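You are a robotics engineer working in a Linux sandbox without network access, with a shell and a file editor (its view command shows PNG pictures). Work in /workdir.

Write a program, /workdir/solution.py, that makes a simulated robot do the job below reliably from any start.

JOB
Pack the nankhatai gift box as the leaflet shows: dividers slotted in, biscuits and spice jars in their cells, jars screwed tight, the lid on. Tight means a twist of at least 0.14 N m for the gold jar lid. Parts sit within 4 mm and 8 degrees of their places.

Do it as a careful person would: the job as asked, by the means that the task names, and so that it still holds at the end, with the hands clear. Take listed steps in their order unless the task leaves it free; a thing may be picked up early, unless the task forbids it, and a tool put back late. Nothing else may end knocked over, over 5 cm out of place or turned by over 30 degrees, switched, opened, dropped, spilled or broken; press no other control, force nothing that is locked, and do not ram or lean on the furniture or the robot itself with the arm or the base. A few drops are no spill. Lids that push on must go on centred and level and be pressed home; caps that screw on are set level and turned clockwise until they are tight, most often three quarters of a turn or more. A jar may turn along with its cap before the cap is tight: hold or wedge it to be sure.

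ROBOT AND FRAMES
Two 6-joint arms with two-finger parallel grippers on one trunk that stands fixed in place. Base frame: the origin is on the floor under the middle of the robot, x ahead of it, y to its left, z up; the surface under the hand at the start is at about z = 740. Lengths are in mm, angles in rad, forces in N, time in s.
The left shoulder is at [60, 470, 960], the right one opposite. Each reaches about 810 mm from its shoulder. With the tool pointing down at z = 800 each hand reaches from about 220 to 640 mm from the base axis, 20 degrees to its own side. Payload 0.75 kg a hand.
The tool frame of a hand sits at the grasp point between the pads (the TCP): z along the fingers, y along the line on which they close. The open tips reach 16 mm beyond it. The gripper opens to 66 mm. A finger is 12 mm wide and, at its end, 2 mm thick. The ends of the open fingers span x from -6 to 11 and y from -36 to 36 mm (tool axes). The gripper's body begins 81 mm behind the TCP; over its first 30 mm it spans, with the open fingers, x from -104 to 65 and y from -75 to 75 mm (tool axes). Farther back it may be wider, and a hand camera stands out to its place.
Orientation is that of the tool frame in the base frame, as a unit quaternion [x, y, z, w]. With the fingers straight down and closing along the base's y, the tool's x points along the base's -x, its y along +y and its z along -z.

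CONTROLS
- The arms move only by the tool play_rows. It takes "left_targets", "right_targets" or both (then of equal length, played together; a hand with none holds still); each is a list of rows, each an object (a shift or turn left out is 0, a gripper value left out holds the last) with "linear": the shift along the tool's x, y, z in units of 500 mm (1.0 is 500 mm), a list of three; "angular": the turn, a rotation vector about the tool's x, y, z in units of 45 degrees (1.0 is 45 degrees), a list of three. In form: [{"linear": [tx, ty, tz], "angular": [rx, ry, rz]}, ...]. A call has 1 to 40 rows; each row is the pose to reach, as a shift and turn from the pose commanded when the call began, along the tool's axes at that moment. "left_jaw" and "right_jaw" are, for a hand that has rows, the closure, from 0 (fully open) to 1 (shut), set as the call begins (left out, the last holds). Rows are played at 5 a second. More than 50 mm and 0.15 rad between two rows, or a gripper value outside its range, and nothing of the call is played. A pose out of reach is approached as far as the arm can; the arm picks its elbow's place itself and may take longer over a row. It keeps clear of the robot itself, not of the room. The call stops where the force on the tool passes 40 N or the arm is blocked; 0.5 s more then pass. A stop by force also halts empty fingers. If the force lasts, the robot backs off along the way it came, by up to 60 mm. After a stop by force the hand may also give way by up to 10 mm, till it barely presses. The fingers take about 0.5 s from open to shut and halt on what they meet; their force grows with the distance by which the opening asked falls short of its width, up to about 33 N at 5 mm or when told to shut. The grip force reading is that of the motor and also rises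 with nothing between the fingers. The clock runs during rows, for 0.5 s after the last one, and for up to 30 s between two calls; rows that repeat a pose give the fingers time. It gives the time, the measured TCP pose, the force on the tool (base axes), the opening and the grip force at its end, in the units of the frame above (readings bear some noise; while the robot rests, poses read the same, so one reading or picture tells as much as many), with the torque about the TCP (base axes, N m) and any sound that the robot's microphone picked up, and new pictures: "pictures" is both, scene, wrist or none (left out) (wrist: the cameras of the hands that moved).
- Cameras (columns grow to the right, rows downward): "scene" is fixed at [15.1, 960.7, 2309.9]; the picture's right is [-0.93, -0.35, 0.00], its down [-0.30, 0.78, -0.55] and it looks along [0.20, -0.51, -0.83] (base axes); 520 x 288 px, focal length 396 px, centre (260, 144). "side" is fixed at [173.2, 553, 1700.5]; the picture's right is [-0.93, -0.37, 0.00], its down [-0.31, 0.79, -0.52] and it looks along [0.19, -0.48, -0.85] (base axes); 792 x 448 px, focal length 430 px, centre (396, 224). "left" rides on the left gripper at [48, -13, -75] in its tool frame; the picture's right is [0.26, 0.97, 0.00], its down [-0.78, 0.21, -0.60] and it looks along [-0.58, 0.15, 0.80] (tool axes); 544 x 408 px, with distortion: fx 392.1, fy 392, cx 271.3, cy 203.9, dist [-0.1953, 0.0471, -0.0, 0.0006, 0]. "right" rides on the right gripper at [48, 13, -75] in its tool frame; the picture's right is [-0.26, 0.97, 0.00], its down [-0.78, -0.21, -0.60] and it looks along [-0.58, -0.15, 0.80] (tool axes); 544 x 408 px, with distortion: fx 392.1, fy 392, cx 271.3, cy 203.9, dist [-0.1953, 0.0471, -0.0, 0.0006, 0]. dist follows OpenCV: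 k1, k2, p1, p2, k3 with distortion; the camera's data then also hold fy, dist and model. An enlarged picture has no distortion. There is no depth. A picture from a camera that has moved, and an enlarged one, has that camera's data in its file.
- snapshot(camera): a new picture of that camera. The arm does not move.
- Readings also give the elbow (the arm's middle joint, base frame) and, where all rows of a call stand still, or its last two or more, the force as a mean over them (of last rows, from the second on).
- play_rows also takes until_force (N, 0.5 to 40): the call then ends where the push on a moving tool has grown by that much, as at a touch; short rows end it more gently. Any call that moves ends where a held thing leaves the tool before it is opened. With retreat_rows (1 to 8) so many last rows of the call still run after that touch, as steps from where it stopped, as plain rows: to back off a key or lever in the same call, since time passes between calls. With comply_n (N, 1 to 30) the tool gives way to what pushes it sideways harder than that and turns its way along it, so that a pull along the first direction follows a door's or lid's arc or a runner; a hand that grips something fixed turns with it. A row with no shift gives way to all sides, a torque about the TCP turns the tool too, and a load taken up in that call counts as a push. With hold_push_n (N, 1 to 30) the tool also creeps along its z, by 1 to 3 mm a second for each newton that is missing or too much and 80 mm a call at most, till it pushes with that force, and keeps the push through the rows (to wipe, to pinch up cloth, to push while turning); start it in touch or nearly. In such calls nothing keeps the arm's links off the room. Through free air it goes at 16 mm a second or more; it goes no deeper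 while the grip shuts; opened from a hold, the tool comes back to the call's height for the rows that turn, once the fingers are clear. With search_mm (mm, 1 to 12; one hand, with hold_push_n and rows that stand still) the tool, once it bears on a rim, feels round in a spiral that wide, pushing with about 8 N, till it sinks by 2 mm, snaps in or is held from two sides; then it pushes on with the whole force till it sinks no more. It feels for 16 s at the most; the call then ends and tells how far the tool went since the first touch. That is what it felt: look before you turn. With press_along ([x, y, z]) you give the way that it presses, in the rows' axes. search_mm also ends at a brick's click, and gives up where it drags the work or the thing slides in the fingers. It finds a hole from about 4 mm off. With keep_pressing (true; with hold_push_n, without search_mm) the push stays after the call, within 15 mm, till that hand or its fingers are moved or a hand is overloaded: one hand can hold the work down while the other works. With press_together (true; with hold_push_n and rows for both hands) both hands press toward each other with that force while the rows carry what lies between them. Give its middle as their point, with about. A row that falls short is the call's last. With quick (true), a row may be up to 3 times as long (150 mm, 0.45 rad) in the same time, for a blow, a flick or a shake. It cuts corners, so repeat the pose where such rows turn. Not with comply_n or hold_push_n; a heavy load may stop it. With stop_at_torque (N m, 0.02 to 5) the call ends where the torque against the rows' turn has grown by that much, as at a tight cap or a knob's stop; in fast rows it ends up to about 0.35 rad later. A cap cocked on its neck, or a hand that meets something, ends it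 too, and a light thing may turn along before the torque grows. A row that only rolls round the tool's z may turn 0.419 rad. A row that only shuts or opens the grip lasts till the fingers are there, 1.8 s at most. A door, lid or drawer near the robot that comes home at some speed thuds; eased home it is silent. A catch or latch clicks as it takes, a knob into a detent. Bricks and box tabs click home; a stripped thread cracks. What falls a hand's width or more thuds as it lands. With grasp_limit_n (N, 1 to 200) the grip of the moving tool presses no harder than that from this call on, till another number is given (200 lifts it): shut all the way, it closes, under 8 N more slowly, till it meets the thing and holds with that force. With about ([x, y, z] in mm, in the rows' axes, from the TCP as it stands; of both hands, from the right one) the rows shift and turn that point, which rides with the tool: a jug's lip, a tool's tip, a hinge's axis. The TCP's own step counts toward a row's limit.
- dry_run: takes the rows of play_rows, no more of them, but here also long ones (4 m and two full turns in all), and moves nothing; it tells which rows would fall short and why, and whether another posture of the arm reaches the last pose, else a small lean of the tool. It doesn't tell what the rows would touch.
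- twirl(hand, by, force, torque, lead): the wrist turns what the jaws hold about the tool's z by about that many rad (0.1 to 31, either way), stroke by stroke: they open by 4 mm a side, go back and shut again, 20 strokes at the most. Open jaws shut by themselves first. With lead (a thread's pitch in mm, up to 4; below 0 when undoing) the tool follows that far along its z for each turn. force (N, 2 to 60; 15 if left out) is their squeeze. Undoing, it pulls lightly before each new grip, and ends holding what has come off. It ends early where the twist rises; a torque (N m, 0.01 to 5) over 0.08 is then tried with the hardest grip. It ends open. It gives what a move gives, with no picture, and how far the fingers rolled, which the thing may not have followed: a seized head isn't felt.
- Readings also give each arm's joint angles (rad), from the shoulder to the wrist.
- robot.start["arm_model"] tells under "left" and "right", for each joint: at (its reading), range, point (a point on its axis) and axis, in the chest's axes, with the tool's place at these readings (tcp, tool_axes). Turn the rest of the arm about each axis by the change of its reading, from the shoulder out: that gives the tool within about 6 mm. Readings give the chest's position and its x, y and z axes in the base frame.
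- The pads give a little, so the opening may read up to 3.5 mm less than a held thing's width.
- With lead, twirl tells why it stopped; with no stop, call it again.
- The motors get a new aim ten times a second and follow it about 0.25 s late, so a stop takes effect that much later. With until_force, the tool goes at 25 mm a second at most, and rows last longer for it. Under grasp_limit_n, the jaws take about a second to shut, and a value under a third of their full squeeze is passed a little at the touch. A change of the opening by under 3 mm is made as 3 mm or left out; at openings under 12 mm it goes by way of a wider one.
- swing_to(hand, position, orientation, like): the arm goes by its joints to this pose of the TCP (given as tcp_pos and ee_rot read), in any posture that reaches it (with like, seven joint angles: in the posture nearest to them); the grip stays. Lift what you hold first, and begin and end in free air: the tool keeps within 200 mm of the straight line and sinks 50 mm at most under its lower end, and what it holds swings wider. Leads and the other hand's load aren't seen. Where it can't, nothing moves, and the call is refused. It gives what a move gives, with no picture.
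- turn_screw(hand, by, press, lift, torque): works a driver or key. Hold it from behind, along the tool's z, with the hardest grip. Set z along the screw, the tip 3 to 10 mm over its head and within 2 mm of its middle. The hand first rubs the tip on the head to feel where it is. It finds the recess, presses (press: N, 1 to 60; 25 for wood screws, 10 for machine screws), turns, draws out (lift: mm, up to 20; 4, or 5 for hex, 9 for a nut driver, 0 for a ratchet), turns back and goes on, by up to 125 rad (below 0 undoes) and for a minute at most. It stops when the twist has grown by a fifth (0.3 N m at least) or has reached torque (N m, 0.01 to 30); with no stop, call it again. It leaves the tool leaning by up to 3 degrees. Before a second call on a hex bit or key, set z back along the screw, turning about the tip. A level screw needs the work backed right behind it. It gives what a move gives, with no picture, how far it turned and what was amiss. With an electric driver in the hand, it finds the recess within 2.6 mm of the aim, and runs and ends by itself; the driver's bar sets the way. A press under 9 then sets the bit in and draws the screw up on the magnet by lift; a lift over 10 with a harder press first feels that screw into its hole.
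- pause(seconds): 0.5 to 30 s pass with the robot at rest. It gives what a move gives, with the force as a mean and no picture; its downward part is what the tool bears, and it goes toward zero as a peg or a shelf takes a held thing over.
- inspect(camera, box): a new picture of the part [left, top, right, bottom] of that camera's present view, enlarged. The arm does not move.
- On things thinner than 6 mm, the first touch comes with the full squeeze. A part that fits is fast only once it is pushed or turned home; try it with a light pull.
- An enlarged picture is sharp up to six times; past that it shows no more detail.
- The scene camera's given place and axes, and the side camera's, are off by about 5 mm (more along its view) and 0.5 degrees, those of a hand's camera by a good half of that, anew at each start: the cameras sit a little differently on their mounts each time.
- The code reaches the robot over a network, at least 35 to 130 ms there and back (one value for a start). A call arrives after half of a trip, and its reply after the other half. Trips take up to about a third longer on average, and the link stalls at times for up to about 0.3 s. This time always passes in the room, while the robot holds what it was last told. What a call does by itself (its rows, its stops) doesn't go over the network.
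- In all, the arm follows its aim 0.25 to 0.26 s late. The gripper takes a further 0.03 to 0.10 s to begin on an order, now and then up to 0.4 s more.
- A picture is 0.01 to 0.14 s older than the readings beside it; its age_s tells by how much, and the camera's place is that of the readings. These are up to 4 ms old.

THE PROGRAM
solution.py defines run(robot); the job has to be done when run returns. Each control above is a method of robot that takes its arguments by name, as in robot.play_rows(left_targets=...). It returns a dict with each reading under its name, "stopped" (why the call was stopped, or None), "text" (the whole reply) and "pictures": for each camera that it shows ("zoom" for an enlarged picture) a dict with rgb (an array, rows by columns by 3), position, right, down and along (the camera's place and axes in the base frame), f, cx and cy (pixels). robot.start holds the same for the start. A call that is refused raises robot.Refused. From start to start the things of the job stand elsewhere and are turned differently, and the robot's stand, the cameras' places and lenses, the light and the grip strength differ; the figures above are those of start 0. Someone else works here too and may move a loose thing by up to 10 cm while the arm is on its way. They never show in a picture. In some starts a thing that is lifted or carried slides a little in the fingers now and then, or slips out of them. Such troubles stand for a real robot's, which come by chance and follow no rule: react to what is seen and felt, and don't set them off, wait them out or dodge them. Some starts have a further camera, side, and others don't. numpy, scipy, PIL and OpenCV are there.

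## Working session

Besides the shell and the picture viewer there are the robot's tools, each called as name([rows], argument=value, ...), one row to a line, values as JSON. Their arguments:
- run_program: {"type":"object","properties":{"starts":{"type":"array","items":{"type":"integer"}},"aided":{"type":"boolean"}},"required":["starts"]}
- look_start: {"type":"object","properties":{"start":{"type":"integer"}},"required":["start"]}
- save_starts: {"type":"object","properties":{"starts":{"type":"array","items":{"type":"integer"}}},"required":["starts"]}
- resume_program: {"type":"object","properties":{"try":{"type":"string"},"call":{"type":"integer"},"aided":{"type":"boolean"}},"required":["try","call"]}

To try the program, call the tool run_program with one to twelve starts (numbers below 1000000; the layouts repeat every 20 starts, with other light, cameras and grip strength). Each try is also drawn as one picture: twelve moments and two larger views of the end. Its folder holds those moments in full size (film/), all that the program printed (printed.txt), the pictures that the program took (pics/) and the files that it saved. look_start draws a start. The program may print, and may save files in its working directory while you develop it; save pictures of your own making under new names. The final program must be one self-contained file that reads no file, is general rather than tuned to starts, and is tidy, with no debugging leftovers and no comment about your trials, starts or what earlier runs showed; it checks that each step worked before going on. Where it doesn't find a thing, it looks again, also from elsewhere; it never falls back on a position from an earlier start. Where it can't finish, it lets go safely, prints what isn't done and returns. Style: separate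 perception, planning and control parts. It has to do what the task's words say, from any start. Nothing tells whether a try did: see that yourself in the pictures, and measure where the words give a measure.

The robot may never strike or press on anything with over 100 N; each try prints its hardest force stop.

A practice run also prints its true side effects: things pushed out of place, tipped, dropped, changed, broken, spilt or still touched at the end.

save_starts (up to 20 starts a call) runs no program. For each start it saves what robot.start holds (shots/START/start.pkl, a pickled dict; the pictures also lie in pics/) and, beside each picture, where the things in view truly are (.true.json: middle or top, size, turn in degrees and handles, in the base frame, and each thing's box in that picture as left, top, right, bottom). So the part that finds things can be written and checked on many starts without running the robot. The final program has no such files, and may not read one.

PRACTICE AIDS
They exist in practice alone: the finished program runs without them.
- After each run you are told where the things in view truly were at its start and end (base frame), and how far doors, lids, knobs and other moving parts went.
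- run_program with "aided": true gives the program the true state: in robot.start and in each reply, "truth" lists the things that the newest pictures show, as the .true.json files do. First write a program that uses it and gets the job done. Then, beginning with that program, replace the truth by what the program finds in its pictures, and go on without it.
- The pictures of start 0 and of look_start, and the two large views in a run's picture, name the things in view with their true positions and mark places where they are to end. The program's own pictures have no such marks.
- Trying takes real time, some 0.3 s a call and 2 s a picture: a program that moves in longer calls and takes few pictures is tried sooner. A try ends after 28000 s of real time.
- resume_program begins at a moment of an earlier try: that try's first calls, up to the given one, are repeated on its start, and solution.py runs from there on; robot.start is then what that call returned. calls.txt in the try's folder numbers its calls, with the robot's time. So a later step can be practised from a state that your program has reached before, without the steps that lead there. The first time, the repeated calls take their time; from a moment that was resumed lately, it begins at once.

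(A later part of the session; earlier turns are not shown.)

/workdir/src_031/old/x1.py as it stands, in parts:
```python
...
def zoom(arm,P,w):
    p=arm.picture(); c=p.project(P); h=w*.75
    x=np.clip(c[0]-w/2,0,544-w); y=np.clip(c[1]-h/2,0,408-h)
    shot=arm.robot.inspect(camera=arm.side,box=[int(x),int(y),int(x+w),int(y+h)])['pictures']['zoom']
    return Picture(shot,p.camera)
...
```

```bash
cd /workdir; cat src/i_job.py src/dev.py
```

```text
# =============================================================================
# Control: looking about
# =============================================================================

class Scout:
    """Moves the hands, one at a time, and keeps the scene up to date with their cameras."""
    ROUGHLY = [20, 20, 15, 0.1, 0.1, 0.1]
    CALIBRATION_VIEWS = [(420, 10, 0, 0), (320, 10, 0, 0), (230, 25, 0, 0), (400, 40, 0, 0), (250, 15, 25, 40),
                         (250, 20, 0, 90), (250, 15, -25, -40), (250, 20, 0, -90), (350, 30, -20, -30),
                         (350, 30, 20, 30)]
    SURVEY_AIMS = [(330, 60), (470, 60), (610, 60), (610, 270), (470, 270), (330, 270),
                   (330, 480), (470, 480), (610, 480)]

    def __init__(self, robot):
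        self.scene = Scene()
        self.arms = left, right = Arm(robot, "left"), Arm(robot, "right")
        left.other, right.other = right, left
        self.models = [arm.model for arm in self.arms]

    def travel(self, arm, target, opening=None):
        points, thing = hand_points(opening or arm.gap), arm.load and arm.load.thing
        if thing:
            points = np.vstack([points] + [block.faces(10) for block in thing.shape.blocks(inverse(arm.load.hold))])
        arm.follow(route(arm.model, arm.tool, target, points, self.scene.obstacles(thing)), opening=opening)

    def park(self, arm):
        if norm(difference(arm.tool, arm.rest)[:3]) > 80:
            self.travel(arm, arm.rest)

    def go(self, arm, target, opening=None):
        self.park(arm.other)
        self.travel(arm, target, opening)

    def look(self, arm, target, *wishes, **more):
        tool = viewpoint(arm.model, self.scene.obstacles(), np.array(target, float), *wishes, **more)
        if tool is None:
            raise Trouble(f"the {arm.side} hand has no place to look from")
        self.go(arm, tool, None if arm.load else Arm.OPEN)
        return arm.picture()

    def look_over(self, arm, middle, aside=0):
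        """A picture of the whole box or lid."""
        return self.look(arm, middle - 45 * rot_z(heading(arm.model, middle))[:, 0], 320, -12, aside)

    def nearest_arm(self, point):
        return min(self.arms, key=lambda arm: norm(point - arm.kinematics.shoulder) + 1000 * bool(arm.load))

    def calibrate(self):
        """Each hand looks at the box from many sides; all begins anew if the box moves meanwhile."""
        for aim in ((500, 0), (420, 120), (420, -80), (500, 0), (350, 0)):
            rough = search_box(self.look(self.arms[0], aim + (TABLE,), 450, 10), self.ROUGHLY, UPRIGHT_READING)
            if rough and self.calibrate_on(Calibration(self.models, rough.pose)):
                return
        raise Trouble("the box is not to be found")

    def calibrate_on(self, calibration):
        for arm in self.arms:
            floors, misses = [], 0
            for view in self.CALIBRATION_VIEWS:
                floor = self.sight_box(arm, calibration, view)
                floors += [] if floor is None else [floor]
                misses += floor is None
                if misses == 3:
                    return False
            arm.cast += np.median(np.vstack(floors), 0) - WHITE
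        self.scene.box = calibration.box
        return any(self.sight_box(self.arms[0], calibration, view) is not None for view in self.CALIBRATION_VIEWS[1:3])

    def sight_box(self, arm, calibration, view):
        """Adds a view to the calibration and gives the tones of the box's floor in it; None if it is of no use."""
        picture = self.look(arm, calibration.box[:3, 3], *view)
        fit = fit_outline([picture], box_outline, calibration.box, self.ROUGHLY, (30, 20, 12, 6, 3, 2))
        if not fit.good(0.6, 80):
            fit = search_box(picture, self.ROUGHLY, calibration.box)
        if fit and fit.good(0.6, 80) and calibration.add(arm.model, arm.joints, picture, fit):
            return floor_tones(picture, fit.pose)
        return None

    def survey(self, out=-10):
        """Pictures of the whole table."""
        return [self.look(arm, (x, y * np.sign(arm.rest[1, 3]), TABLE + 10), 390, out, facing=0)
                for arm in self.arms for x, y in self.SURVEY_AIMS]

    def explore(self):
        self.calibrate()
        pictures = self.survey()
        self.find_box(self.arms[1])
        self.scene.edges, self.scene.fixtures = find_surroundings(pictures, self.scene.box)
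        self.scene.take_stock(pictures)
        if not self.knows_all():
            self.scene.take_stock(self.survey(out=12))

    def knows_all(self):
        return not any(self.scene.missing(kind) for kind in KINDS)

    def follow_traces(self):
        """Looks for what has gone missing around the places where it last was."""
        while self.scene.traces:
            trace = self.scene.traces.pop()
            for out, aside in ((-10, 0), (10, 20), (10, -20)):
                if not self.knows_all():
                    self.scene.take_stock([self.look(self.nearest_arm(trace), trace, 340, out, aside)])

    def find_box(self, arm):
        """A picture of the box, which is searched for if it isn't where it was."""
        for aside in (0, 20, -20):
            picture = self.look_over(arm, self.scene.box[:3, 3] + BOX_RIM * EZ, aside)
            if self.refit_box(arm, picture) is not None:
                return picture
            wide = self.look(arm, self.scene.box[:3, 3], 450, 0, aside)
            fit = search_box(wide, [20, 20, 2, 0.01, 0.01, 0.1], self.scene.box)
            if fit:
                self.scene.move_box(fit.pose)
        raise Trouble("the box is not to be found")

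    def refit_box(self, arm, picture):
        load = arm.load
        held = load.thing.shape.screens(arm.tool @ inverse(load.hold)) if load else []
        return self.scene.refit_box(picture, load and load.thing, held)

    def look_closely(self, arm, thing, aside=0):
        if thing.shape in DIVIDERS:
            facing = heading(arm.model, thing.middle)
            facing += wrapped(yaw_of(thing.pose) + np.pi / 2 - facing, np.pi)
            return self.look(arm, thing.middle, 260, 8, aside, facing=facing)
        if thing.shape is LID:
            return self.look_over(arm, thing.middle, aside)
        return self.look(arm, thing.middle, 190, -12, aside)

    def locate(self, arm, thing):
        """Finds a loose thing again from close by."""
        for aside in (0, 22):
            picture = self.look_closely(arm, thing, aside)
            spot = flat_pose(*thing.middle, yaw_of(thing.pose))
            fit = fit_resting([picture], thing.shape, spot, self.scene.screens_near(thing))
            if thing.shape.is_clear(fit):
                thing.pose = fit.pose
                return
        self.scene.lose(thing, thing.middle)
        raise Trouble(f"the {thing.kind.name} is no longer where it was")

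    def check_box(self, arm, new=None):
        """Looks into the box. What isn't in its place on a closer look counts as loose again."""
        scene, picture = self.scene, self.find_box(arm)
        for thing in scene.packed():
            if thing.shape in DIVIDERS and thing is not new:
                continue
            spread = [1, 0.7, 2, 0.003, 0.03, 0.01] if thing.shape in DIVIDERS else [1.5, 1.5, 0.1, 1e-3, 1e-3, 0.04]
            for aside in (None, 0, 18):
                closer = picture if aside is None else self.look_closely(arm, thing, aside)
                if aside is not None:
                    self.refit_box(arm, closer)
                fit = scene.refit(thing, closer, spread)
                is_there = thing.shape.is_clear(fit) if thing.shape in DIVIDERS else scene.shows(closer, thing)
                if (is_there or thing is not new) and scene.is_in_place(thing):
                    break
            else:
                print(f"The {thing.kind.name} isn't in its place.")
                thing.packed = None


# =============================================================================
# Control: the job
# =============================================================================

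class Packer(Scout):
    """Works through the leaflet's steps; after any trouble it looks again and takes up the work anew."""
    PATIENCE = 14
    TIGHT = 0.19    # N m, with a margin over what is asked for

    def work(self):
        self.explore()
        setbacks = 0
        while self.scene.to_do() and setbacks < self.PATIENCE:
            count = len(self.scene.to_do())
            try:
                self.do(easiest_step(self.models, self.scene))
            except Trouble as trouble:
                print(f"Trouble: {trouble}.")
                self.recover()
            setbacks += len(self.scene.to_do()) >= count

    def do(self, step):
        scene = self.scene
        if step.kind is None:
            self.bring_box(step)
            return self.tighten(step)
        for out in (-10, 12):
            if not scene.loose(step.kind):
                scene.take_stock(self.survey(out))
        thing = choose_thing(self.models, scene, step)
        if thing is None:
            raise Trouble(f"no {step.kind.name} is to be found")
        self.bring_box(step, [take_option(model, scene, thing) for model in self.models])
        arm = min(self.arms, key=lambda arm: plan_grasp(arm.model, scene, thing, step)[0])
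        self.locate(arm, thing)
        self.take(arm, thing, step)
        self.put(arm, step)
        return self.check_lid(arm, thing) if thing.shape is LID else self.check_part(arm, thing, step)

    def bring_box(self, step, options=None):
        """Slides the box to where the step can be done well."""
        for _ in range(3):
            free = [arm.model for arm in self.arms if not arm.load]
            slide = plan_slide(self.models, free, self.scene, step, options)
            if slide is None:
                return
            self.slide_box(self.arms[self.models.index(slide.model)], slide)

    def slide_box(self, arm, slide):
        scene = self.scene
        self.find_box(arm)
        if norm(difference(scene.box, slide.path[0])[:3]) > 6:
            return
        self.go(arm, shifted(scene.box @ slide.hold, 28 * EZ), WALL_GRIP.opening)
        arm.move(scene.box @ slide.hold)
        arm.shut(WALL_GRIP)
        hold = inverse(scene.box) @ arm.tool
        tools = [arm.tool] + list(slide.path[1:] @ hold)
        try:
            arm.follow([q for a, b in zip(tools, tools[1:]) for q in line(arm.model, a, b, 8)], touch=True)
        finally:
            scene.move_box(arm.tool @ inverse(hold))
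        arm.relax()
        arm.open(WALL_GRIP.release)
        arm.rise(45)
        self.check_box(arm)

    def take(self, arm, thing, step):
        scene, grip = self.scene, GRIPS[thing.shape]
        above = (thing.shape.top - grip.tips + 14) * EZ
        for _ in range(3):
            cost, grasp = plan_grasp(arm.model, scene, thing, step)
            if not np.isfinite(cost):
                raise Trouble(f"the {thing.kind.name} is out of reach")
            before = thing.pose
            self.go(arm, thing.pose @ shifted(grasp, above), opening_for(scene, thing))
            if not thing.shape.is_clear(scene.refit(thing, arm.picture(), [2.5, 2.5, 1.5, 0.015, 0.015, 0.04])):
                self.locate(arm, thing)
            elif is_slight(difference(thing.pose, before), 4, 5 * DEG):
                break
        else:
            raise Trouble(f"the {thing.kind.name} isn't seen clearly")
        arm.move(thing.pose @ shifted(grasp, (thing.shape.top - grip.tips + 3) * EZ))
        arm.move(thing.pose @ grasp, step=6)
        arm.shut(grip)
        arm.load = Load(thing, pinched(inverse(thing.pose) @ arm.tool, grasp))
        arm.rise(24)

    def put(self, arm, step):
        thing = arm.load.thing
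        for _ in range(5):
            place = self.line_up(arm, step)
            if self.lower(arm, place):
                break
            print(f"The {thing.kind.name} has caught on something.")
            arm.relax()
            arm.rise(24)
        else:
            raise Trouble(f"the {thing.kind.name} won't go in")
        self.let_go(arm)
        thing.pose, thing.packed = flat_pose(*thing.pose[:2, 3], place[2, 3], yaw_of(thing.pose)), step

    def line_up(self, arm, step):
        """Brings the held thing over its place, sees both in one picture and gives that place."""
        scene, load = self.scene, arm.load
        grip = GRIPS[load.thing.shape]
        for _ in range(6):
            cost, place = plan_place(arm.model, scene, load.thing, step, load.hold)
            if not np.isfinite(cost):
                raise Trouble(f"the place of the {load.thing.kind.name} is out of reach")
            target = shifted(scene.box @ place, grip.hover * EZ) @ load.hold
            self.go(arm, target)
            if not arm.holds(grip):
                raise Trouble(f"the {load.thing.kind.name} has slipped out")
            picture = arm.picture()
            load.hold = refit_hold(picture, arm.tool, load.thing.shape, load.hold)
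            box = self.refit_box(arm, picture)
            if box is None:
                self.find_box(arm)
                self.bring_box(step, [Option(arm.model, load.hold[None], load.hold[None], np.zeros(1))])
            elif is_slight(difference(shifted(box @ place, grip.hover * EZ) @ load.hold, target), 4, 3 * DEG):
                return box @ place
        raise Trouble(f"the {load.thing.kind.name} can't be lined up")

    @staticmethod
    def lower(arm, place):
        """Lowers the held thing and seats it; False if it comes down on something before."""
        grip, hold = GRIPS[arm.load.thing.shape], arm.load.hold

        def height():
            return (arm.tool @ inverse(hold) - place)[2, 3]

        arm.reach(shifted(place, (grip.entry + 4) * EZ) @ hold)
        for level in sorted({max(grip.entry - 10, grip.drop), grip.drop}, reverse=True):
            arm.move(shifted(place, level * EZ) @ hold, step=4, touch=True)
            if height() > level + 6.5:
                arm.wiggle(shifted(place, (height() - 7) * EZ) @ hold)
                arm.move(shifted(place, level * EZ) @ hold, step=4, touch=True)
            if height() > level + 6.5:
                return False
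        for _ in range(2 if grip.press else 0):
            arm.press(grip.press)
            if height() < 1.5:
                break
        return height() < grip.drop + 3

    @staticmethod
    def let_go(arm):
        thing, grip = arm.load.thing, GRIPS[arm.load.thing.shape]
        arm.relax()
        thing.pose = arm.tool @ inverse(arm.load.hold)
        arm.open(grip.release)
        arm.rise(thing.shape.top - grip.tips + 12)

    def check_part(self, arm, thing, step):
        self.check_box(arm, thing)
        if step.jar and thing.packed:
            jar = self.scene.packed_for(step.jar)
            jar.shape, jar.pose = CLOSED_JAR, shifted(jar.pose, (thing.pose - jar.pose)[:3, 3] * [1, 1, 0])
            self.scene.things.remove(thing)

    def check_lid(self, arm, lid):
        self.locate(arm, lid)
        if not self.scene.is_in_place(lid):
            lid.packed = None

    def tighten(self, step):
        """Screws a cap down, stroke by stroke; the jar's corners wedge in its cell and hold it."""
        scene, grip = self.scene, CAP_TWIST_GRIP
        jar = scene.packed_for(step.jar)
        arm = min(self.arms, key=lambda arm: twist_costs(arm.model, scene.box, step))
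        cap = Thing(JAR_CAP, jar.pose @ pose(CAP_SET_ON * EZ))
        above = (grip.tips + FINGER[0, 0]) * EZ
        self.go(arm, wound_up(arm.model, cap.pose[:3, 3] + above + 25 * EZ), grip.opening)
        if not CAP.is_clear(scene.refit(cap, arm.picture(), [2.5, 2.5, 1.5, 0.01, 0.01, 0.01], jar)):
            raise Trouble(f"the lid of the {jar.kind.name} isn't where it was")
        point = cap.pose[:3, 3] + above
        for _ in range(4):
            arm.move(wound_up(arm.model, point), step=6)
            arm.shut(grip)
            arm.press(grip.press)
            tight = self.stroke(arm)
            arm.relax()
            if tight:
                jar.shape = TIGHT_JAR
                arm.follow([arm.joints - WEDGE_TURN * Arm.ROLL], touch=True)
                arm.relax()
            arm.open(grip.release)
            if tight:
                break
            point = arm.tool[:3, 3]
            arm.follow([np.r_[arm.joints[:5], -ROLL_LIMIT]])
        arm.rise(25)
        self.check_box(arm)

    def stroke(self, arm):
        """Rolls the wrist clockwise; True once the cap is tight."""
        twists = [0.0]
        while arm.joints[5] < ROLL_LIMIT - 0.2:
            arm.play([arm.command + (0.25 if twists[-1] < 0.045 else 0.06) * Arm.ROLL], hold=2)
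            twists.append(arm.twist())
            if min(twists[-2:]) > self.TIGHT:
                return True
        return False

    def free_hands(self):
        """Puts back what is held, lets go and rises."""
        for arm in self.arms:
            load = arm.load
            arm.relax()
            if load and arm.holds(GRIPS[load.thing.shape]):
                self.go(arm, shifted(load.thing.pose, 30 * EZ) @ load.hold)
                arm.move(load.thing.pose @ load.hold, step=5, touch=True)
                self.let_go(arm)
                continue
            if load:
                fallen = arm.tool @ inverse(load.hold)
                load.thing.pose = flat_pose(*fallen[:2, 3], load.thing.pose[2, 3], yaw_of(fallen))
            arm.open(min(arm.gap + 10, Arm.OPEN))
            if arm.tool[2, 3] < TABLE + 110:
                arm.rise(50)

    def recover(self):
        try:
            self.free_hands()
            self.check_box(self.nearest_arm(self.scene.box[:3, 3]))
            self.follow_traces()
        except Trouble as trouble:
            print(f"More trouble: {trouble}.")


def run(robot):
    packer = Packer(robot)
    try:
        packer.work()
    except Trouble as trouble:
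        print(f"Giving up: {trouble}.")
    try:
        if any(arm.load for arm in packer.arms):
            packer.free_hands()
        for arm in packer.arms:
            packer.park(arm)
    except Trouble as trouble:
        print(f"The hands aren't clear: {trouble}.")
    left = [step.name for step in packer.scene.to_do()]
    print(f"Not done: {len(left)} steps, from '{left[0]}' on." if left else "The box is packed and closed.")


# ---- development aids
import pickle, time, os, sys, builtins, functools
np.set_printoptions(precision=1,suppress=True,linewidth=200)
def fmt(d): return '['+' '.join('%.1f'%v for v in np.r_[d[:3],d[3:]/DEG])+']'
class D: n=0; f=None; last=None; tag=[]; fits=[]; npic=0; t=0
_print=print
def log(*a): D.log.write(' '.join(str(x) for x in a)+'\n'); D.log.flush()
def print(*a): _print(*a); log('***',*a)
class Log:
    def __init__(s,robot): s._r=robot; s.start=robot.start; s.Refused=robot.Refused
    def __getattr__(s,n):
        def f(**kw):
            r=getattr(s._r,n)(**kw); D.n+=1; D.t=r.get('t',D.t)
            if 't' in r: D.last=r
            extra=[l for l in r['text'].split('\n') if not l.startswith(('left_','right_','t:','chest','pictures','truth','taken','left joints','right joints'))]
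            if r['stopped'] or extra: log('   !!',D.n,r['stopped'],extra)
            return r
        return f
def _named():
    g={k:v for k,v in globals().items() if isinstance(v,(Kind,Shape,Grip,type)) and getattr(v,'__module__',None)==Kind.__module__}
    g.update({'STEP%d'%i:s for i,s in enumerate(STEPS)}); return g
def dumps(o):
    import io; names={id(v):k for k,v in _named().items()}; f=io.BytesIO()
    p=type('P',(pickle.Pickler,),{'persistent_id':lambda s,o:'robot' if isinstance(o,Log) else names.get(id(o))})(f); p.dump(o); return f.getvalue()
def loads(b,robot=None):
    import io; g=_named(); g['robot']=robot
    return type('U',(pickle.Unpickler,),{'persistent_load':lambda s,p:g[p]})(io.BytesIO(b)).load()
def wrap(owner,name,after=None,before=None):
    raw=owner[name] if isinstance(owner,dict) else owner.__dict__[name]; static=isinstance(raw,staticmethod); fn=raw.__func__ if static else raw
    def w(*a,**k):
        D.tag.append(name)
        try:
            b=before(*a,**k) if before else None
            r=fn(*a,**k)
        finally: D.tag.pop()
        if after: after(r,b,*a,**k)
        return r
    if isinstance(owner,dict): owner[name]=w
    else: setattr(owner,name,staticmethod(w) if static else w)
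G=globals()
def _pic(p,_,arm):
    D.npic+=1; q=dict(rgb=cv2.imencode('.jpg',p.rgb.astype(np.uint8),[1,97,cv2.IMWRITE_JPEG_SAMPLING_FACTOR,cv2.IMWRITE_JPEG_SAMPLING_FACTOR_444])[1].tobytes(),f=p.focal[0],fy=p.focal[1],cx=p.centre[0]+.5,cy=p.centre[1]+.5,dist=p.dist)
    pickle.dump((D.npic,'/'.join(D.tag),arm.side,q,p.camera,arm.cast.copy(),arm.tool,arm.gap,dumps((D.packer.scene,arm.load))),D.f); D.f.flush()
def _fit(r,*a,**k): D.prev=getattr(D,"fit",None); D.fit=r
def fs(): return '%d/%d'%(D.fit.matched,D.fit.seen)
def install():
    Packer.PATIENCE=4
    wrap(Arm,'picture',_pic); wrap(G,'fit_outline',_fit)
    for n in ('look_closely','find_box','check_box','take','put','line_up','survey','follow_traces','recover','tighten'): wrap(Scout if n in Scout.__dict__ else Packer,n)
    wrap(Scout,'sight_box',lambda r,_,s,arm,c,v: log('  p%d sight'%D.npic,arm.side,fs(),r is not None,'cost %.0f'%c.cost))
    wrap(G,'search_box',lambda r,*a: log('  p%d search_box'%D.npic,r and ('%d/%d'%(r.matched,r.seen),r.pose[:3,3],round(yaw_of(r.pose)/DEG))))
    wrap(G,'fit_resting',lambda r,_,ps,shape,spot,*a: 'take_stock' in D.tag or log('  p%d resting %d/%d'%(D.npic,r.matched,r.seen),fmt(difference(r.pose@pose(shape.middle*EZ),spot)),'z %.1f'%r.pose[2,3]))
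    wrap(Scene,'take_stock',lambda r,b,s,p: log('  p%d stock'%D.npic,[(t.kind.name[:6],*t.pose[:3,3].round().astype(int).tolist(),round(tilt_of(t.pose)/DEG)) for t in s.things if t not in b],'missing',[k.name for k in KINDS if s.missing(k)]),lambda s,p:list(s.things))
    wrap(Scene,'refit_box',lambda r,b,s,*a: log('  p%d box'%D.npic,fs(),fmt(difference(D.fit.pose,b)),'' if r is not None else 'BAD'),lambda s,*a:s.box)
    def _refit(r,b,s,t,*a):
        f='%d/%d'%(r.matched,r.seen); bad='' if t.shape.is_clear(r) else 'BAD'
        if t.packed:
            at=inverse(s.box)@r.pose; d=min((difference(at,p) for p in s.place_for(t.packed)@t.shape.alike),key=lambda d:norm(d[3:]))
            log('    p%d in box'%D.npic,t.kind.name,f,fmt(d),'moved',(r.pose-b)[:2,3],bad,'' if s.is_in_place(t) else 'OFF')
        else: log('  p%d refit'%D.npic,t.kind.name,f,fmt(difference(r.pose,b)),bad)
    wrap(Scene,'refit',_refit,lambda s,t,*a:t.pose)
    wrap(G,'refit_hold',lambda r,_,p,tool,shape,hold: log('  p%d held'%D.npic,*['%d/%d %s'%(f.matched,f.seen,fmt(difference(inverse(tool)@f.pose,inverse(hold)))) for f in (D.prev,D.fit)],'BAD' if r is hold else ''))
    wrap(Arm,'move',lambda r,_,arm,T,*a,**k: set(D.tag)&{'lower','take','tighten','slide_box'} and log('     move c%d'%D.n,fmt(difference(arm.tool,T)),'e%.2f'%arm.joints[2],'tilt %.0f'%(tilt_of(T)/DEG),'gap',arm.gap))
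    wrap(Arm,'press',lambda r,b,arm,f: log('     press',f,fmt(difference(arm.tool,b)),D.last[arm.side+'_ft_force']),lambda arm,f:arm.tool)
    wrap(Arm,'wiggle',lambda r,b,arm,T: log('     wiggle',fmt(difference(arm.tool,T))))
    wrap(Arm,'shut',lambda r,b,arm,g: log('     shut c%d'%D.n,arm.gap,fmt(difference(arm.tool,b))),lambda arm,g:arm.tool)
    wrap(Arm,'twist',lambda r,_,arm: D.fits.append('%.2f:%.0f/%.0f'%(arm.joints[5],(arm.command[5]-arm.joints[5])*1000,arm.torque[2]*100)))
    def _stroke(r,*a): log('     stroke',r,' '.join(D.fits)); D.fits.clear()
    wrap(Packer,'stroke',_stroke)
    wrap(Packer,'lower',lambda r,_,arm,place: log('  lower',r,fmt(difference(arm.tool@inverse(arm.load.hold),place))))
    wrap(Packer,'slide_box',None,lambda s,arm,sl: log('SLIDE',arm.side,sl.path[0][:2,3],round(yaw_of(sl.path[0])/DEG),'->',sl.path[-1][:2,3],round(yaw_of(sl.path[-1])/DEG),len(sl.path)))
    def _do(s,step):
        pickle.dump((D.n,D.npic,dumps(s)),D.ck); D.ck.flush(); log('STEP',STEPS.index(step),step.name,'call',D.n,'t %.0f'%D.t,'real %.0f'%(time.time()-D.t0))
    wrap(Packer,'do',None,_do)
    wrap(Scout,'locate',None,lambda s,arm,t: log('  locate',arm.side,t.kind.name,t.pose[:3,3]))
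    def _init(r,_,s,robot):
        D.packer=s
        if RESUME:
            f=open('/workdir/runs/%s/ck.pkl'%RESUME[0],'rb')
            while D.n!=RESUME[1]: D.n,D.npic,b=pickle.load(f)
            s.__dict__.update(loads(b,robot).__dict__); s.explore=lambda:None; del s.__dict__['explore']; Scout.explore=lambda s:None
    wrap(Scout,'__init__',_init)
RESUME=None
_run=run
def run(robot):
    D.f=open('pics.pkl','wb'); D.ck=open('ck.pkl','wb'); D.log=open('dev.txt','w'); D.t0=time.time(); install()
    if RESUME:
        st=pickle.load(open('/workdir/shots/0/start.pkl','rb')); robot.start.setdefault('arm_model',st['arm_model']); robot.start['pictures']=st['pictures']
    _run(Log(robot)); log('END calls',D.n,'pics',D.npic,'t %.0f'%D.t,'real %.0f'%(time.time()-D.t0))
```

```bash
cd /workdir; cat lib4.py; cat lg.sh; cat x2.sh; ls runs | tail -20; ls start0/pics; cat t46.py; cat t36.py | head -60
```

```text
import pickle,cv2,numpy as np,glob,time,io,sys
exec(''.join(open(f'/workdir/src/{n}.py').read() for n in ('a_geom','b_vision','c_parts','d_find','e_calib','f_scene','g_plan','h_arm','i_job')))
from mont import mont
np.set_printoptions(precision=1,suppress=True,linewidth=200)
_l=open('/workdir/lib2.py').read(); exec(_l[_l.index('def ray'):_l.index('def log(')])
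def fmt(d): return '['+' '.join('%.1f'%v for v in np.r_[d[:3],d[3:]/DEG])+']'
def loads(b):
    g=dict(globals()); g.update({'STEP%d'%i:s for i,s in enumerate(STEPS)}); g['robot']=None
    return type('U',(pickle.Unpickler,),{'persistent_load':lambda s,p:g[p]})(io.BytesIO(b)).load()
def rundir(r): return glob.glob('/workdir/runs/%03d_*'%r)[0] if isinstance(r,int) else '/workdir/runs/'+r
def raw(r):
    f=open(rundir(r)+'/pics.pkl','rb'); out={}
    while 1:
        try: v=pickle.load(f); out[v[0]]=v
        except EOFError: return out
def getpic(v):
    n,tag,side,q,cam,cast,tool,gap,st=v; q=dict(q); q['rgb']=cv2.imdecode(np.frombuffer(q['rgb'],np.uint8),1)
    p=Picture(q,cam,cast); p.n=n; p.tag=tag; p.side=side; p.tool=tool; p.gap=gap; p.scene,p.load=loads(st); return fingers(p)
def overlay(p,k=1.5,things=True):
    sc=p.scene; im=draw(p,box_outline,sc.box if sc.box is not None else np.eye(4),k,col=(255,255,0))
    for t in sc.things if things else []:
        P=p.tool@inverse(p.load.hold) if p.load and p.load.thing is t else t.pose
        if (P[:3,3]-p.camera[:3,3])@p.camera[:3,2]>30: draw(p,t.shape.outline,P,k,im,(0,255,0))
    cv2.putText(im,str(p.n),(5,20),0,.7,(0,255,255),2); return im
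def sheet(ims,cols,name='v/o.png'):
    h=max(i.shape[0] for i in ims); w=max(i.shape[1] for i in ims); rows=-(-len(ims)//cols); out=np.zeros((rows*h,cols*w,3),np.uint8)
    for i,m in enumerate(ims): out[i//cols*h:i//cols*h+m.shape[0],i%cols*w:i%cols*w+m.shape[1]]=m
    cv2.imwrite('/workdir/'+name,out)
#!/bin/bash
# lg.sh run from to : compact log between two patterns
sed -n "/$2/,/$3/p" runs/$1/dev.txt | grep -v "in box.*moved \[ *-\?0\.[0-9]* *-\?0\.[0-9]* *\]  $" | grep -v " sight " | sed 's/^ *//; s/ gap [0-9.]*$//; s/the commanded pose.*//' | cut -c1-${4:-170}
#!/bin/bash
cp runs/031_start82/solution.py solution.py; sed -i "s/^RESUME=None/RESUME=('031_start82',315)/" solution.py; cat >> solution.py <<EOF

def _work(self):
    left,right=self.arms; sc=self.scene; robot=left.robot
    def T(name): return next(t for t in D.last['truth'] if t['name']==name)
    def row(z):
        b,j,c=T('gift box'),T('square pistachio jar'),T('gold jar lid'); a=left
        log('q %.2f lag %.0f tq %.0f d'%(a.joints[5],(a.joints[5]-a.command[5])*1000,a.torque[2]*100),(a.tool-z)[:3,3],'F',D.last['left_ft_force'][2],'g',a.gap,D.last['left_grip_force'],'| box',*map(int,b['centre'][:2]),int(b['yaw']),'jar',*map(int,j['centre']),int(j['yaw']),j['tilt'],'cap',int(c['centre'][2]),int(c['yaw']-j['yaw']))
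    step=STEPS[11]
    jar=sc.packed_for(step.jar); arm=left; grip=CAP_TWIST_GRIP
    cap = Thing(JAR_CAP, jar.pose @ pose(CAP_SET_ON * EZ)); z0=cap.pose[2,3]
    above = (5 + FINGER[0, 0]) * EZ
    self.go(arm, wound_up(arm.model, cap.pose[:3, 3] + above + 25 * EZ), grip.opening)
    sc.refit(cap, arm.picture(), [2.5, 2.5, 0.1, 0.01, 0.01, 0.01], jar); robot.snapshot(camera='scene')
    point = cap.pose[:3, 3] + above
    arm.move(wound_up(arm.model, point), step=6); arm.shut(grip); z=arm.tool; row(z)
    for k in range(8): arm.press(2); row(z)
    arm.relax(); arm.open(grip.release); arm.rise(6)
    arm.move(wound_up(arm.model, point), step=6); arm.shut(grip); z=arm.tool; row(z)
    arm.follow([arm.joints-5.3*Arm.ROLL],touch=True); row(z)
    arm.relax(); arm.open(grip.release); point=point-2*EZ
    for P in (5,8):
        arm.follow([np.r_[arm.joints[:5], ROLL_LIMIT]]); arm.rise(6)
        arm.move(wound_up(arm.model, point), step=6); arm.shut(grip); z=arm.tool; row(z); arm.press(P); row(z)
        y0=T('gift box')['yaw']; t=0; hi=0
        while arm.joints[5] > -ROLL_LIMIT + 0.2 and abs(wrapped(T('gift box')['yaw']-y0,360))<5 and hi<8:
            arm.play([arm.command - (0.2 if t<0.05 else 0.06) * Arm.ROLL], hold=2); row(z); t=arm.twist(); hi+=t>0.1
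        arm.relax(); arm.open(grip.release); row(z)
    arm.rise(25)
Packer.work=_work
EOF
python3 -m py_compile solution.py
029_start40
029_start42
029_start43
029_start45
029_start46
029_start49
030_start60
030_start62
030_start63
030_start65
030_start66
030_start69
031_start80
031_start82
031_start83
031_start85
031_start86
032_start82
033_start82
034_start82
000_left.json
000_left.png
000_right.json
000_right.png
000_scene.json
000_scene.png
000_side.json
000_side.png
from lib4 import *
T=pickle.load(open('/workdir/truth_all.pkl','rb'))
_fr=fit_resting; LOG=[]
def fit_resting(ps,shape,spot,*a):
    f=_fr(ps,shape,spot,*a); LOG.append((shape,f)); return f
import lib4; lib4.fit_resting=fit_resting
key={'long divider':'long divider','short divider':'short divider','saffron jar':'saffron','pistachio jar':'pistachio','clove jar':'clove','jar lid':'gold jar','box lid':'box lid','cocoa biscuit':'cocoa','rose biscuit':'rose','cardamom biscuit':'cardamom'}
for d in sorted(sum((glob.glob('runs/'+a) for a in sys.argv[1:]),[])):
    r=d[5:]; s=int(r.split('start')[1]); R=raw(r); t0=time.time()
    ps=[getpic(v) for n,v in R.items() if 'survey' in v[1]][:18]
    sc=ps[-1].scene; sc.things=[]; sc.edges,sc.fixtures=find_surroundings(ps,sc.box); LOG.clear(); sc.take_stock(ps)
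    out=[]
    for t in sc.things:
        tr=[x for x in T[s%20] if key[t.kind.name] in x['name']]
        e=min([norm(np.array(x['centre'][:2])-t.middle[:2]) for x in tr] or [-1])
        f=[f for sh,f in LOG if f.pose is t.pose][0]
        out.append('%s %.2f %.0f'%(t.kind.name[:4],f.share,e))
    rej=['%s%.2f'%({LONG:'L',SHORT:'S',JAR:'J',CAP:'C',BISCUIT:'B',LID:'D'}[sh],f.share) for sh,f in LOG if not any(f.pose is t.pose for t in sc.things) and f.good(0.68*sh.clarity,20)]
    print(r,'%.0fs'%(time.time()-t0),[k.name for k in KINDS if sc.missing(k)],'|'.join(sorted(out)),'\n    rej',*rej)
from lib3 import *
import sys,os
st=pickle.load(open('/workdir/shots/0/start.pkl','rb'))
def models():
    out=[]
    for side in ('left','right'):
        k=Kinematics(st,side); m=HandModel(k,reading(st,side),st['pictures'][side]); m.side=side[0]; out.append(m)
    return out
def scene_of(r):
    f='runs/%s/scene.pkl'%r
    if not os.path.exists(f):
        P,box,truth=load('runs/'+r); S=[p for p in P if 'survey' in p.name]
        sc=Scene(); sc.box=box; sc.edges,sc.fixtures=find_surroundings(S,box); sc.take_stock(S)
        pickle.dump((box,sc.edges,[(b.pose,b.half) for b in sc.fixtures],[(t.kind.name,t.pose) for t in sc.things]),open(f,'wb'))
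    box,edges,fx,th=pickle.load(open(f,'rb')); sc=Scene(); sc.box=box; sc.edges=edges; sc.fixtures=[Block(*b) for b in fx]
    sc.things=[Thing([k for k in KINDS if k.name==n][0],p) for n,p in th]; return sc
def desc(m,T): return '%d°e%.2f'%(tilt_of(T)/DEG,m.joints(T)[2])
def simulate(sc,M):
    out=[]
    while sc.to_do():
        step=easiest_step(M,sc)
        th=choose_thing(M,sc,step) if step.kind else None
        opts=[take_option(m,sc,th) for m in M] if th else None
        for n in range(3):
            s=plan_slide(M,M,sc,step,opts)
            if s is None: break
            s.goal=s.path[-1]; old=sc.box
            for t in sc.packed(): t.pose=s.goal@inverse(old)@t.pose
            sc.box=s.goal; out.append('\n   SLIDE %s(%d,%d,%d n%d)'%(s.model.side,*s.goal[:2,3],yaw_of(s.goal)/DEG,len(s.path)))
        if th is None:
            c,m=min(((twist_costs(m,sc.box,step),m) for m in M),key=lambda x:x[0]); sc.packed_for(step.jar).shape=TIGHT_JAR
            out.append('tw:%s e%.2f'%(m.side,m.joints(pose((sc.box@step.place)[:3,3]+10*EZ,TOOL_DOWN))[2])); continue
        (c,g),m=min(((plan_grasp(m,sc,th,step),m) for m in M),key=lambda x:x[0][0])
        if not np.isfinite(c): out.append('FAIL '+step.name); break
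        o=take_option(m,sc,th); h=o.holds[[np.allclose(x,g) for x in o.grasps].index(True)]
        c2,pl=plan_place(m,sc,th,step,h); G=GRIPS[th.shape]
        cl=lambda T,op:clearances(T[None],hand_points(op),[b for b in sc.obstacles(th)[1:] if b.half[2]>5]).min()
        out.append('%s:%s[%s o%d %d/%d]'%(step.kind.name[:4],m.side,(desc(m,th.pose@g)+' ')*int(m.joints(th.pose@g)[2]<.9)+desc(m,sc.box@pl@h),apply(h,PAD)[0],cl(th.pose@g,G.opening),cl(sc.box@shifted(pl,G.drop*EZ)@h,G.release)))
        if step.jar: sc.things.remove(th); sc.packed_for(step.jar).shape=CLOSED_JAR
        else: th.pose=sc.box@pl; th.packed=step
    return out
if __name__=='__main__':
  for r in sys.argv[1:] or ['023_start27','023_start32','023_start36','023_start38','023_start39','022_start24']:
    sc=scene_of(r); t0=time.time(); print(r,sc.box[:2,3]); print('  ',' '.join(simulate(sc,models())),round(time.time()-t0),'s')
```

View /workdir/start0/pics/000_side.png

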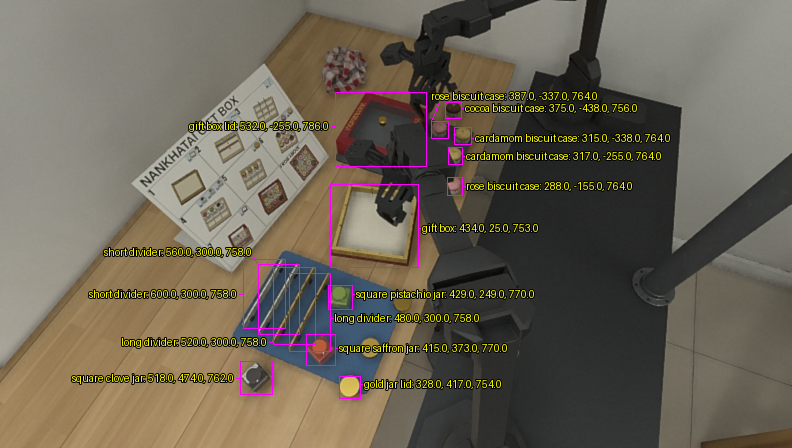

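```bash
cd /workdir; ls runs | head -30; for d in runs/001* runs/002* runs/003*; do echo $d; ls $d/pics | head -20; done; ls v | head -80
```

```text
002_start2
003_start2
004_start0
005_start0
006_start15
006_start16
006_start4
007_start0
007_start8
008_start0
009_start1
009_start11
009_start16
009_start23
009_start4
009_start7
010_start3
011_start0
012_start0
013_start0
014_start0
015_start0
016_start0
017_start0
018_start0
019_start0
020_start0
021_start0
022_start24
022_start31
runs/001*
runs/002_start2
000_left.json
000_left.png
000_right.json
000_right.png
000_scene.json
000_scene.png
000_side.json
000_side.png
001_zoom.json
001_zoom.png
002_zoom.json
002_zoom.png
003_zoom.json
003_zoom.png
004_zoom.json
004_zoom.png
005_zoom.json
005_zoom.png
006_left.json
006_left.png
runs/003_start2
000_left.json
000_left.png
000_right.json
000_right.png
000_scene.json
000_scene.png
000_side.json
000_side.png
002_left.json
002_left.png
003_left.json
003_left.png
005_zoom.json
005_zoom.png
006_zoom.json
006_zoom.png
007_zoom.json
007_zoom.png
008_zoom.json
008_zoom.png
a.png
b.png
m1.png
m2.png
m3.png
o.png
o1.png
o2.png
view0.png
view1.png
view10.png
view11.png
view12.png
view13.png
view14.png
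view15.png
view16.png
view17.png
view18.png
view19.png
view2.png
view20.png
view21.png
view22.png
view23.png
view24.png
view25.png
view26.png
view27.png
view28.png
view29.png
view3.png
view30.png
view4.png
view5.png
view6.png
view7.png
view8.png
view9.pngls: cannot access 'runs/001*/pics': No such file or directory
```

```bash
cd /workdir; python3 -c "
import cv2,glob,numpy as np
fs=sorted(glob.glob('runs/002_start2/pics/*zoom.png')+glob.glob('runs/003_start2/pics/*zoom.png')+glob.glob('runs/003_start2/pics/00[23]_left.png'))
ims=[cv2.resize(cv2.imread(f),(400,280)) for f in fs]
for i,f in zip(ims,fs): cv2.putText(i,f[5:8]+f[-13:-4],(3,15),0,.5,(0,255,255),1)
while len(ims)%4: ims.append(ims[0]*0)
cv2.imwrite('v/o.png',np.vstack([np.hstack(ims[i:i+4]) for i in range(0,len(ims),4)]))
"
```

```text
(no output)
```

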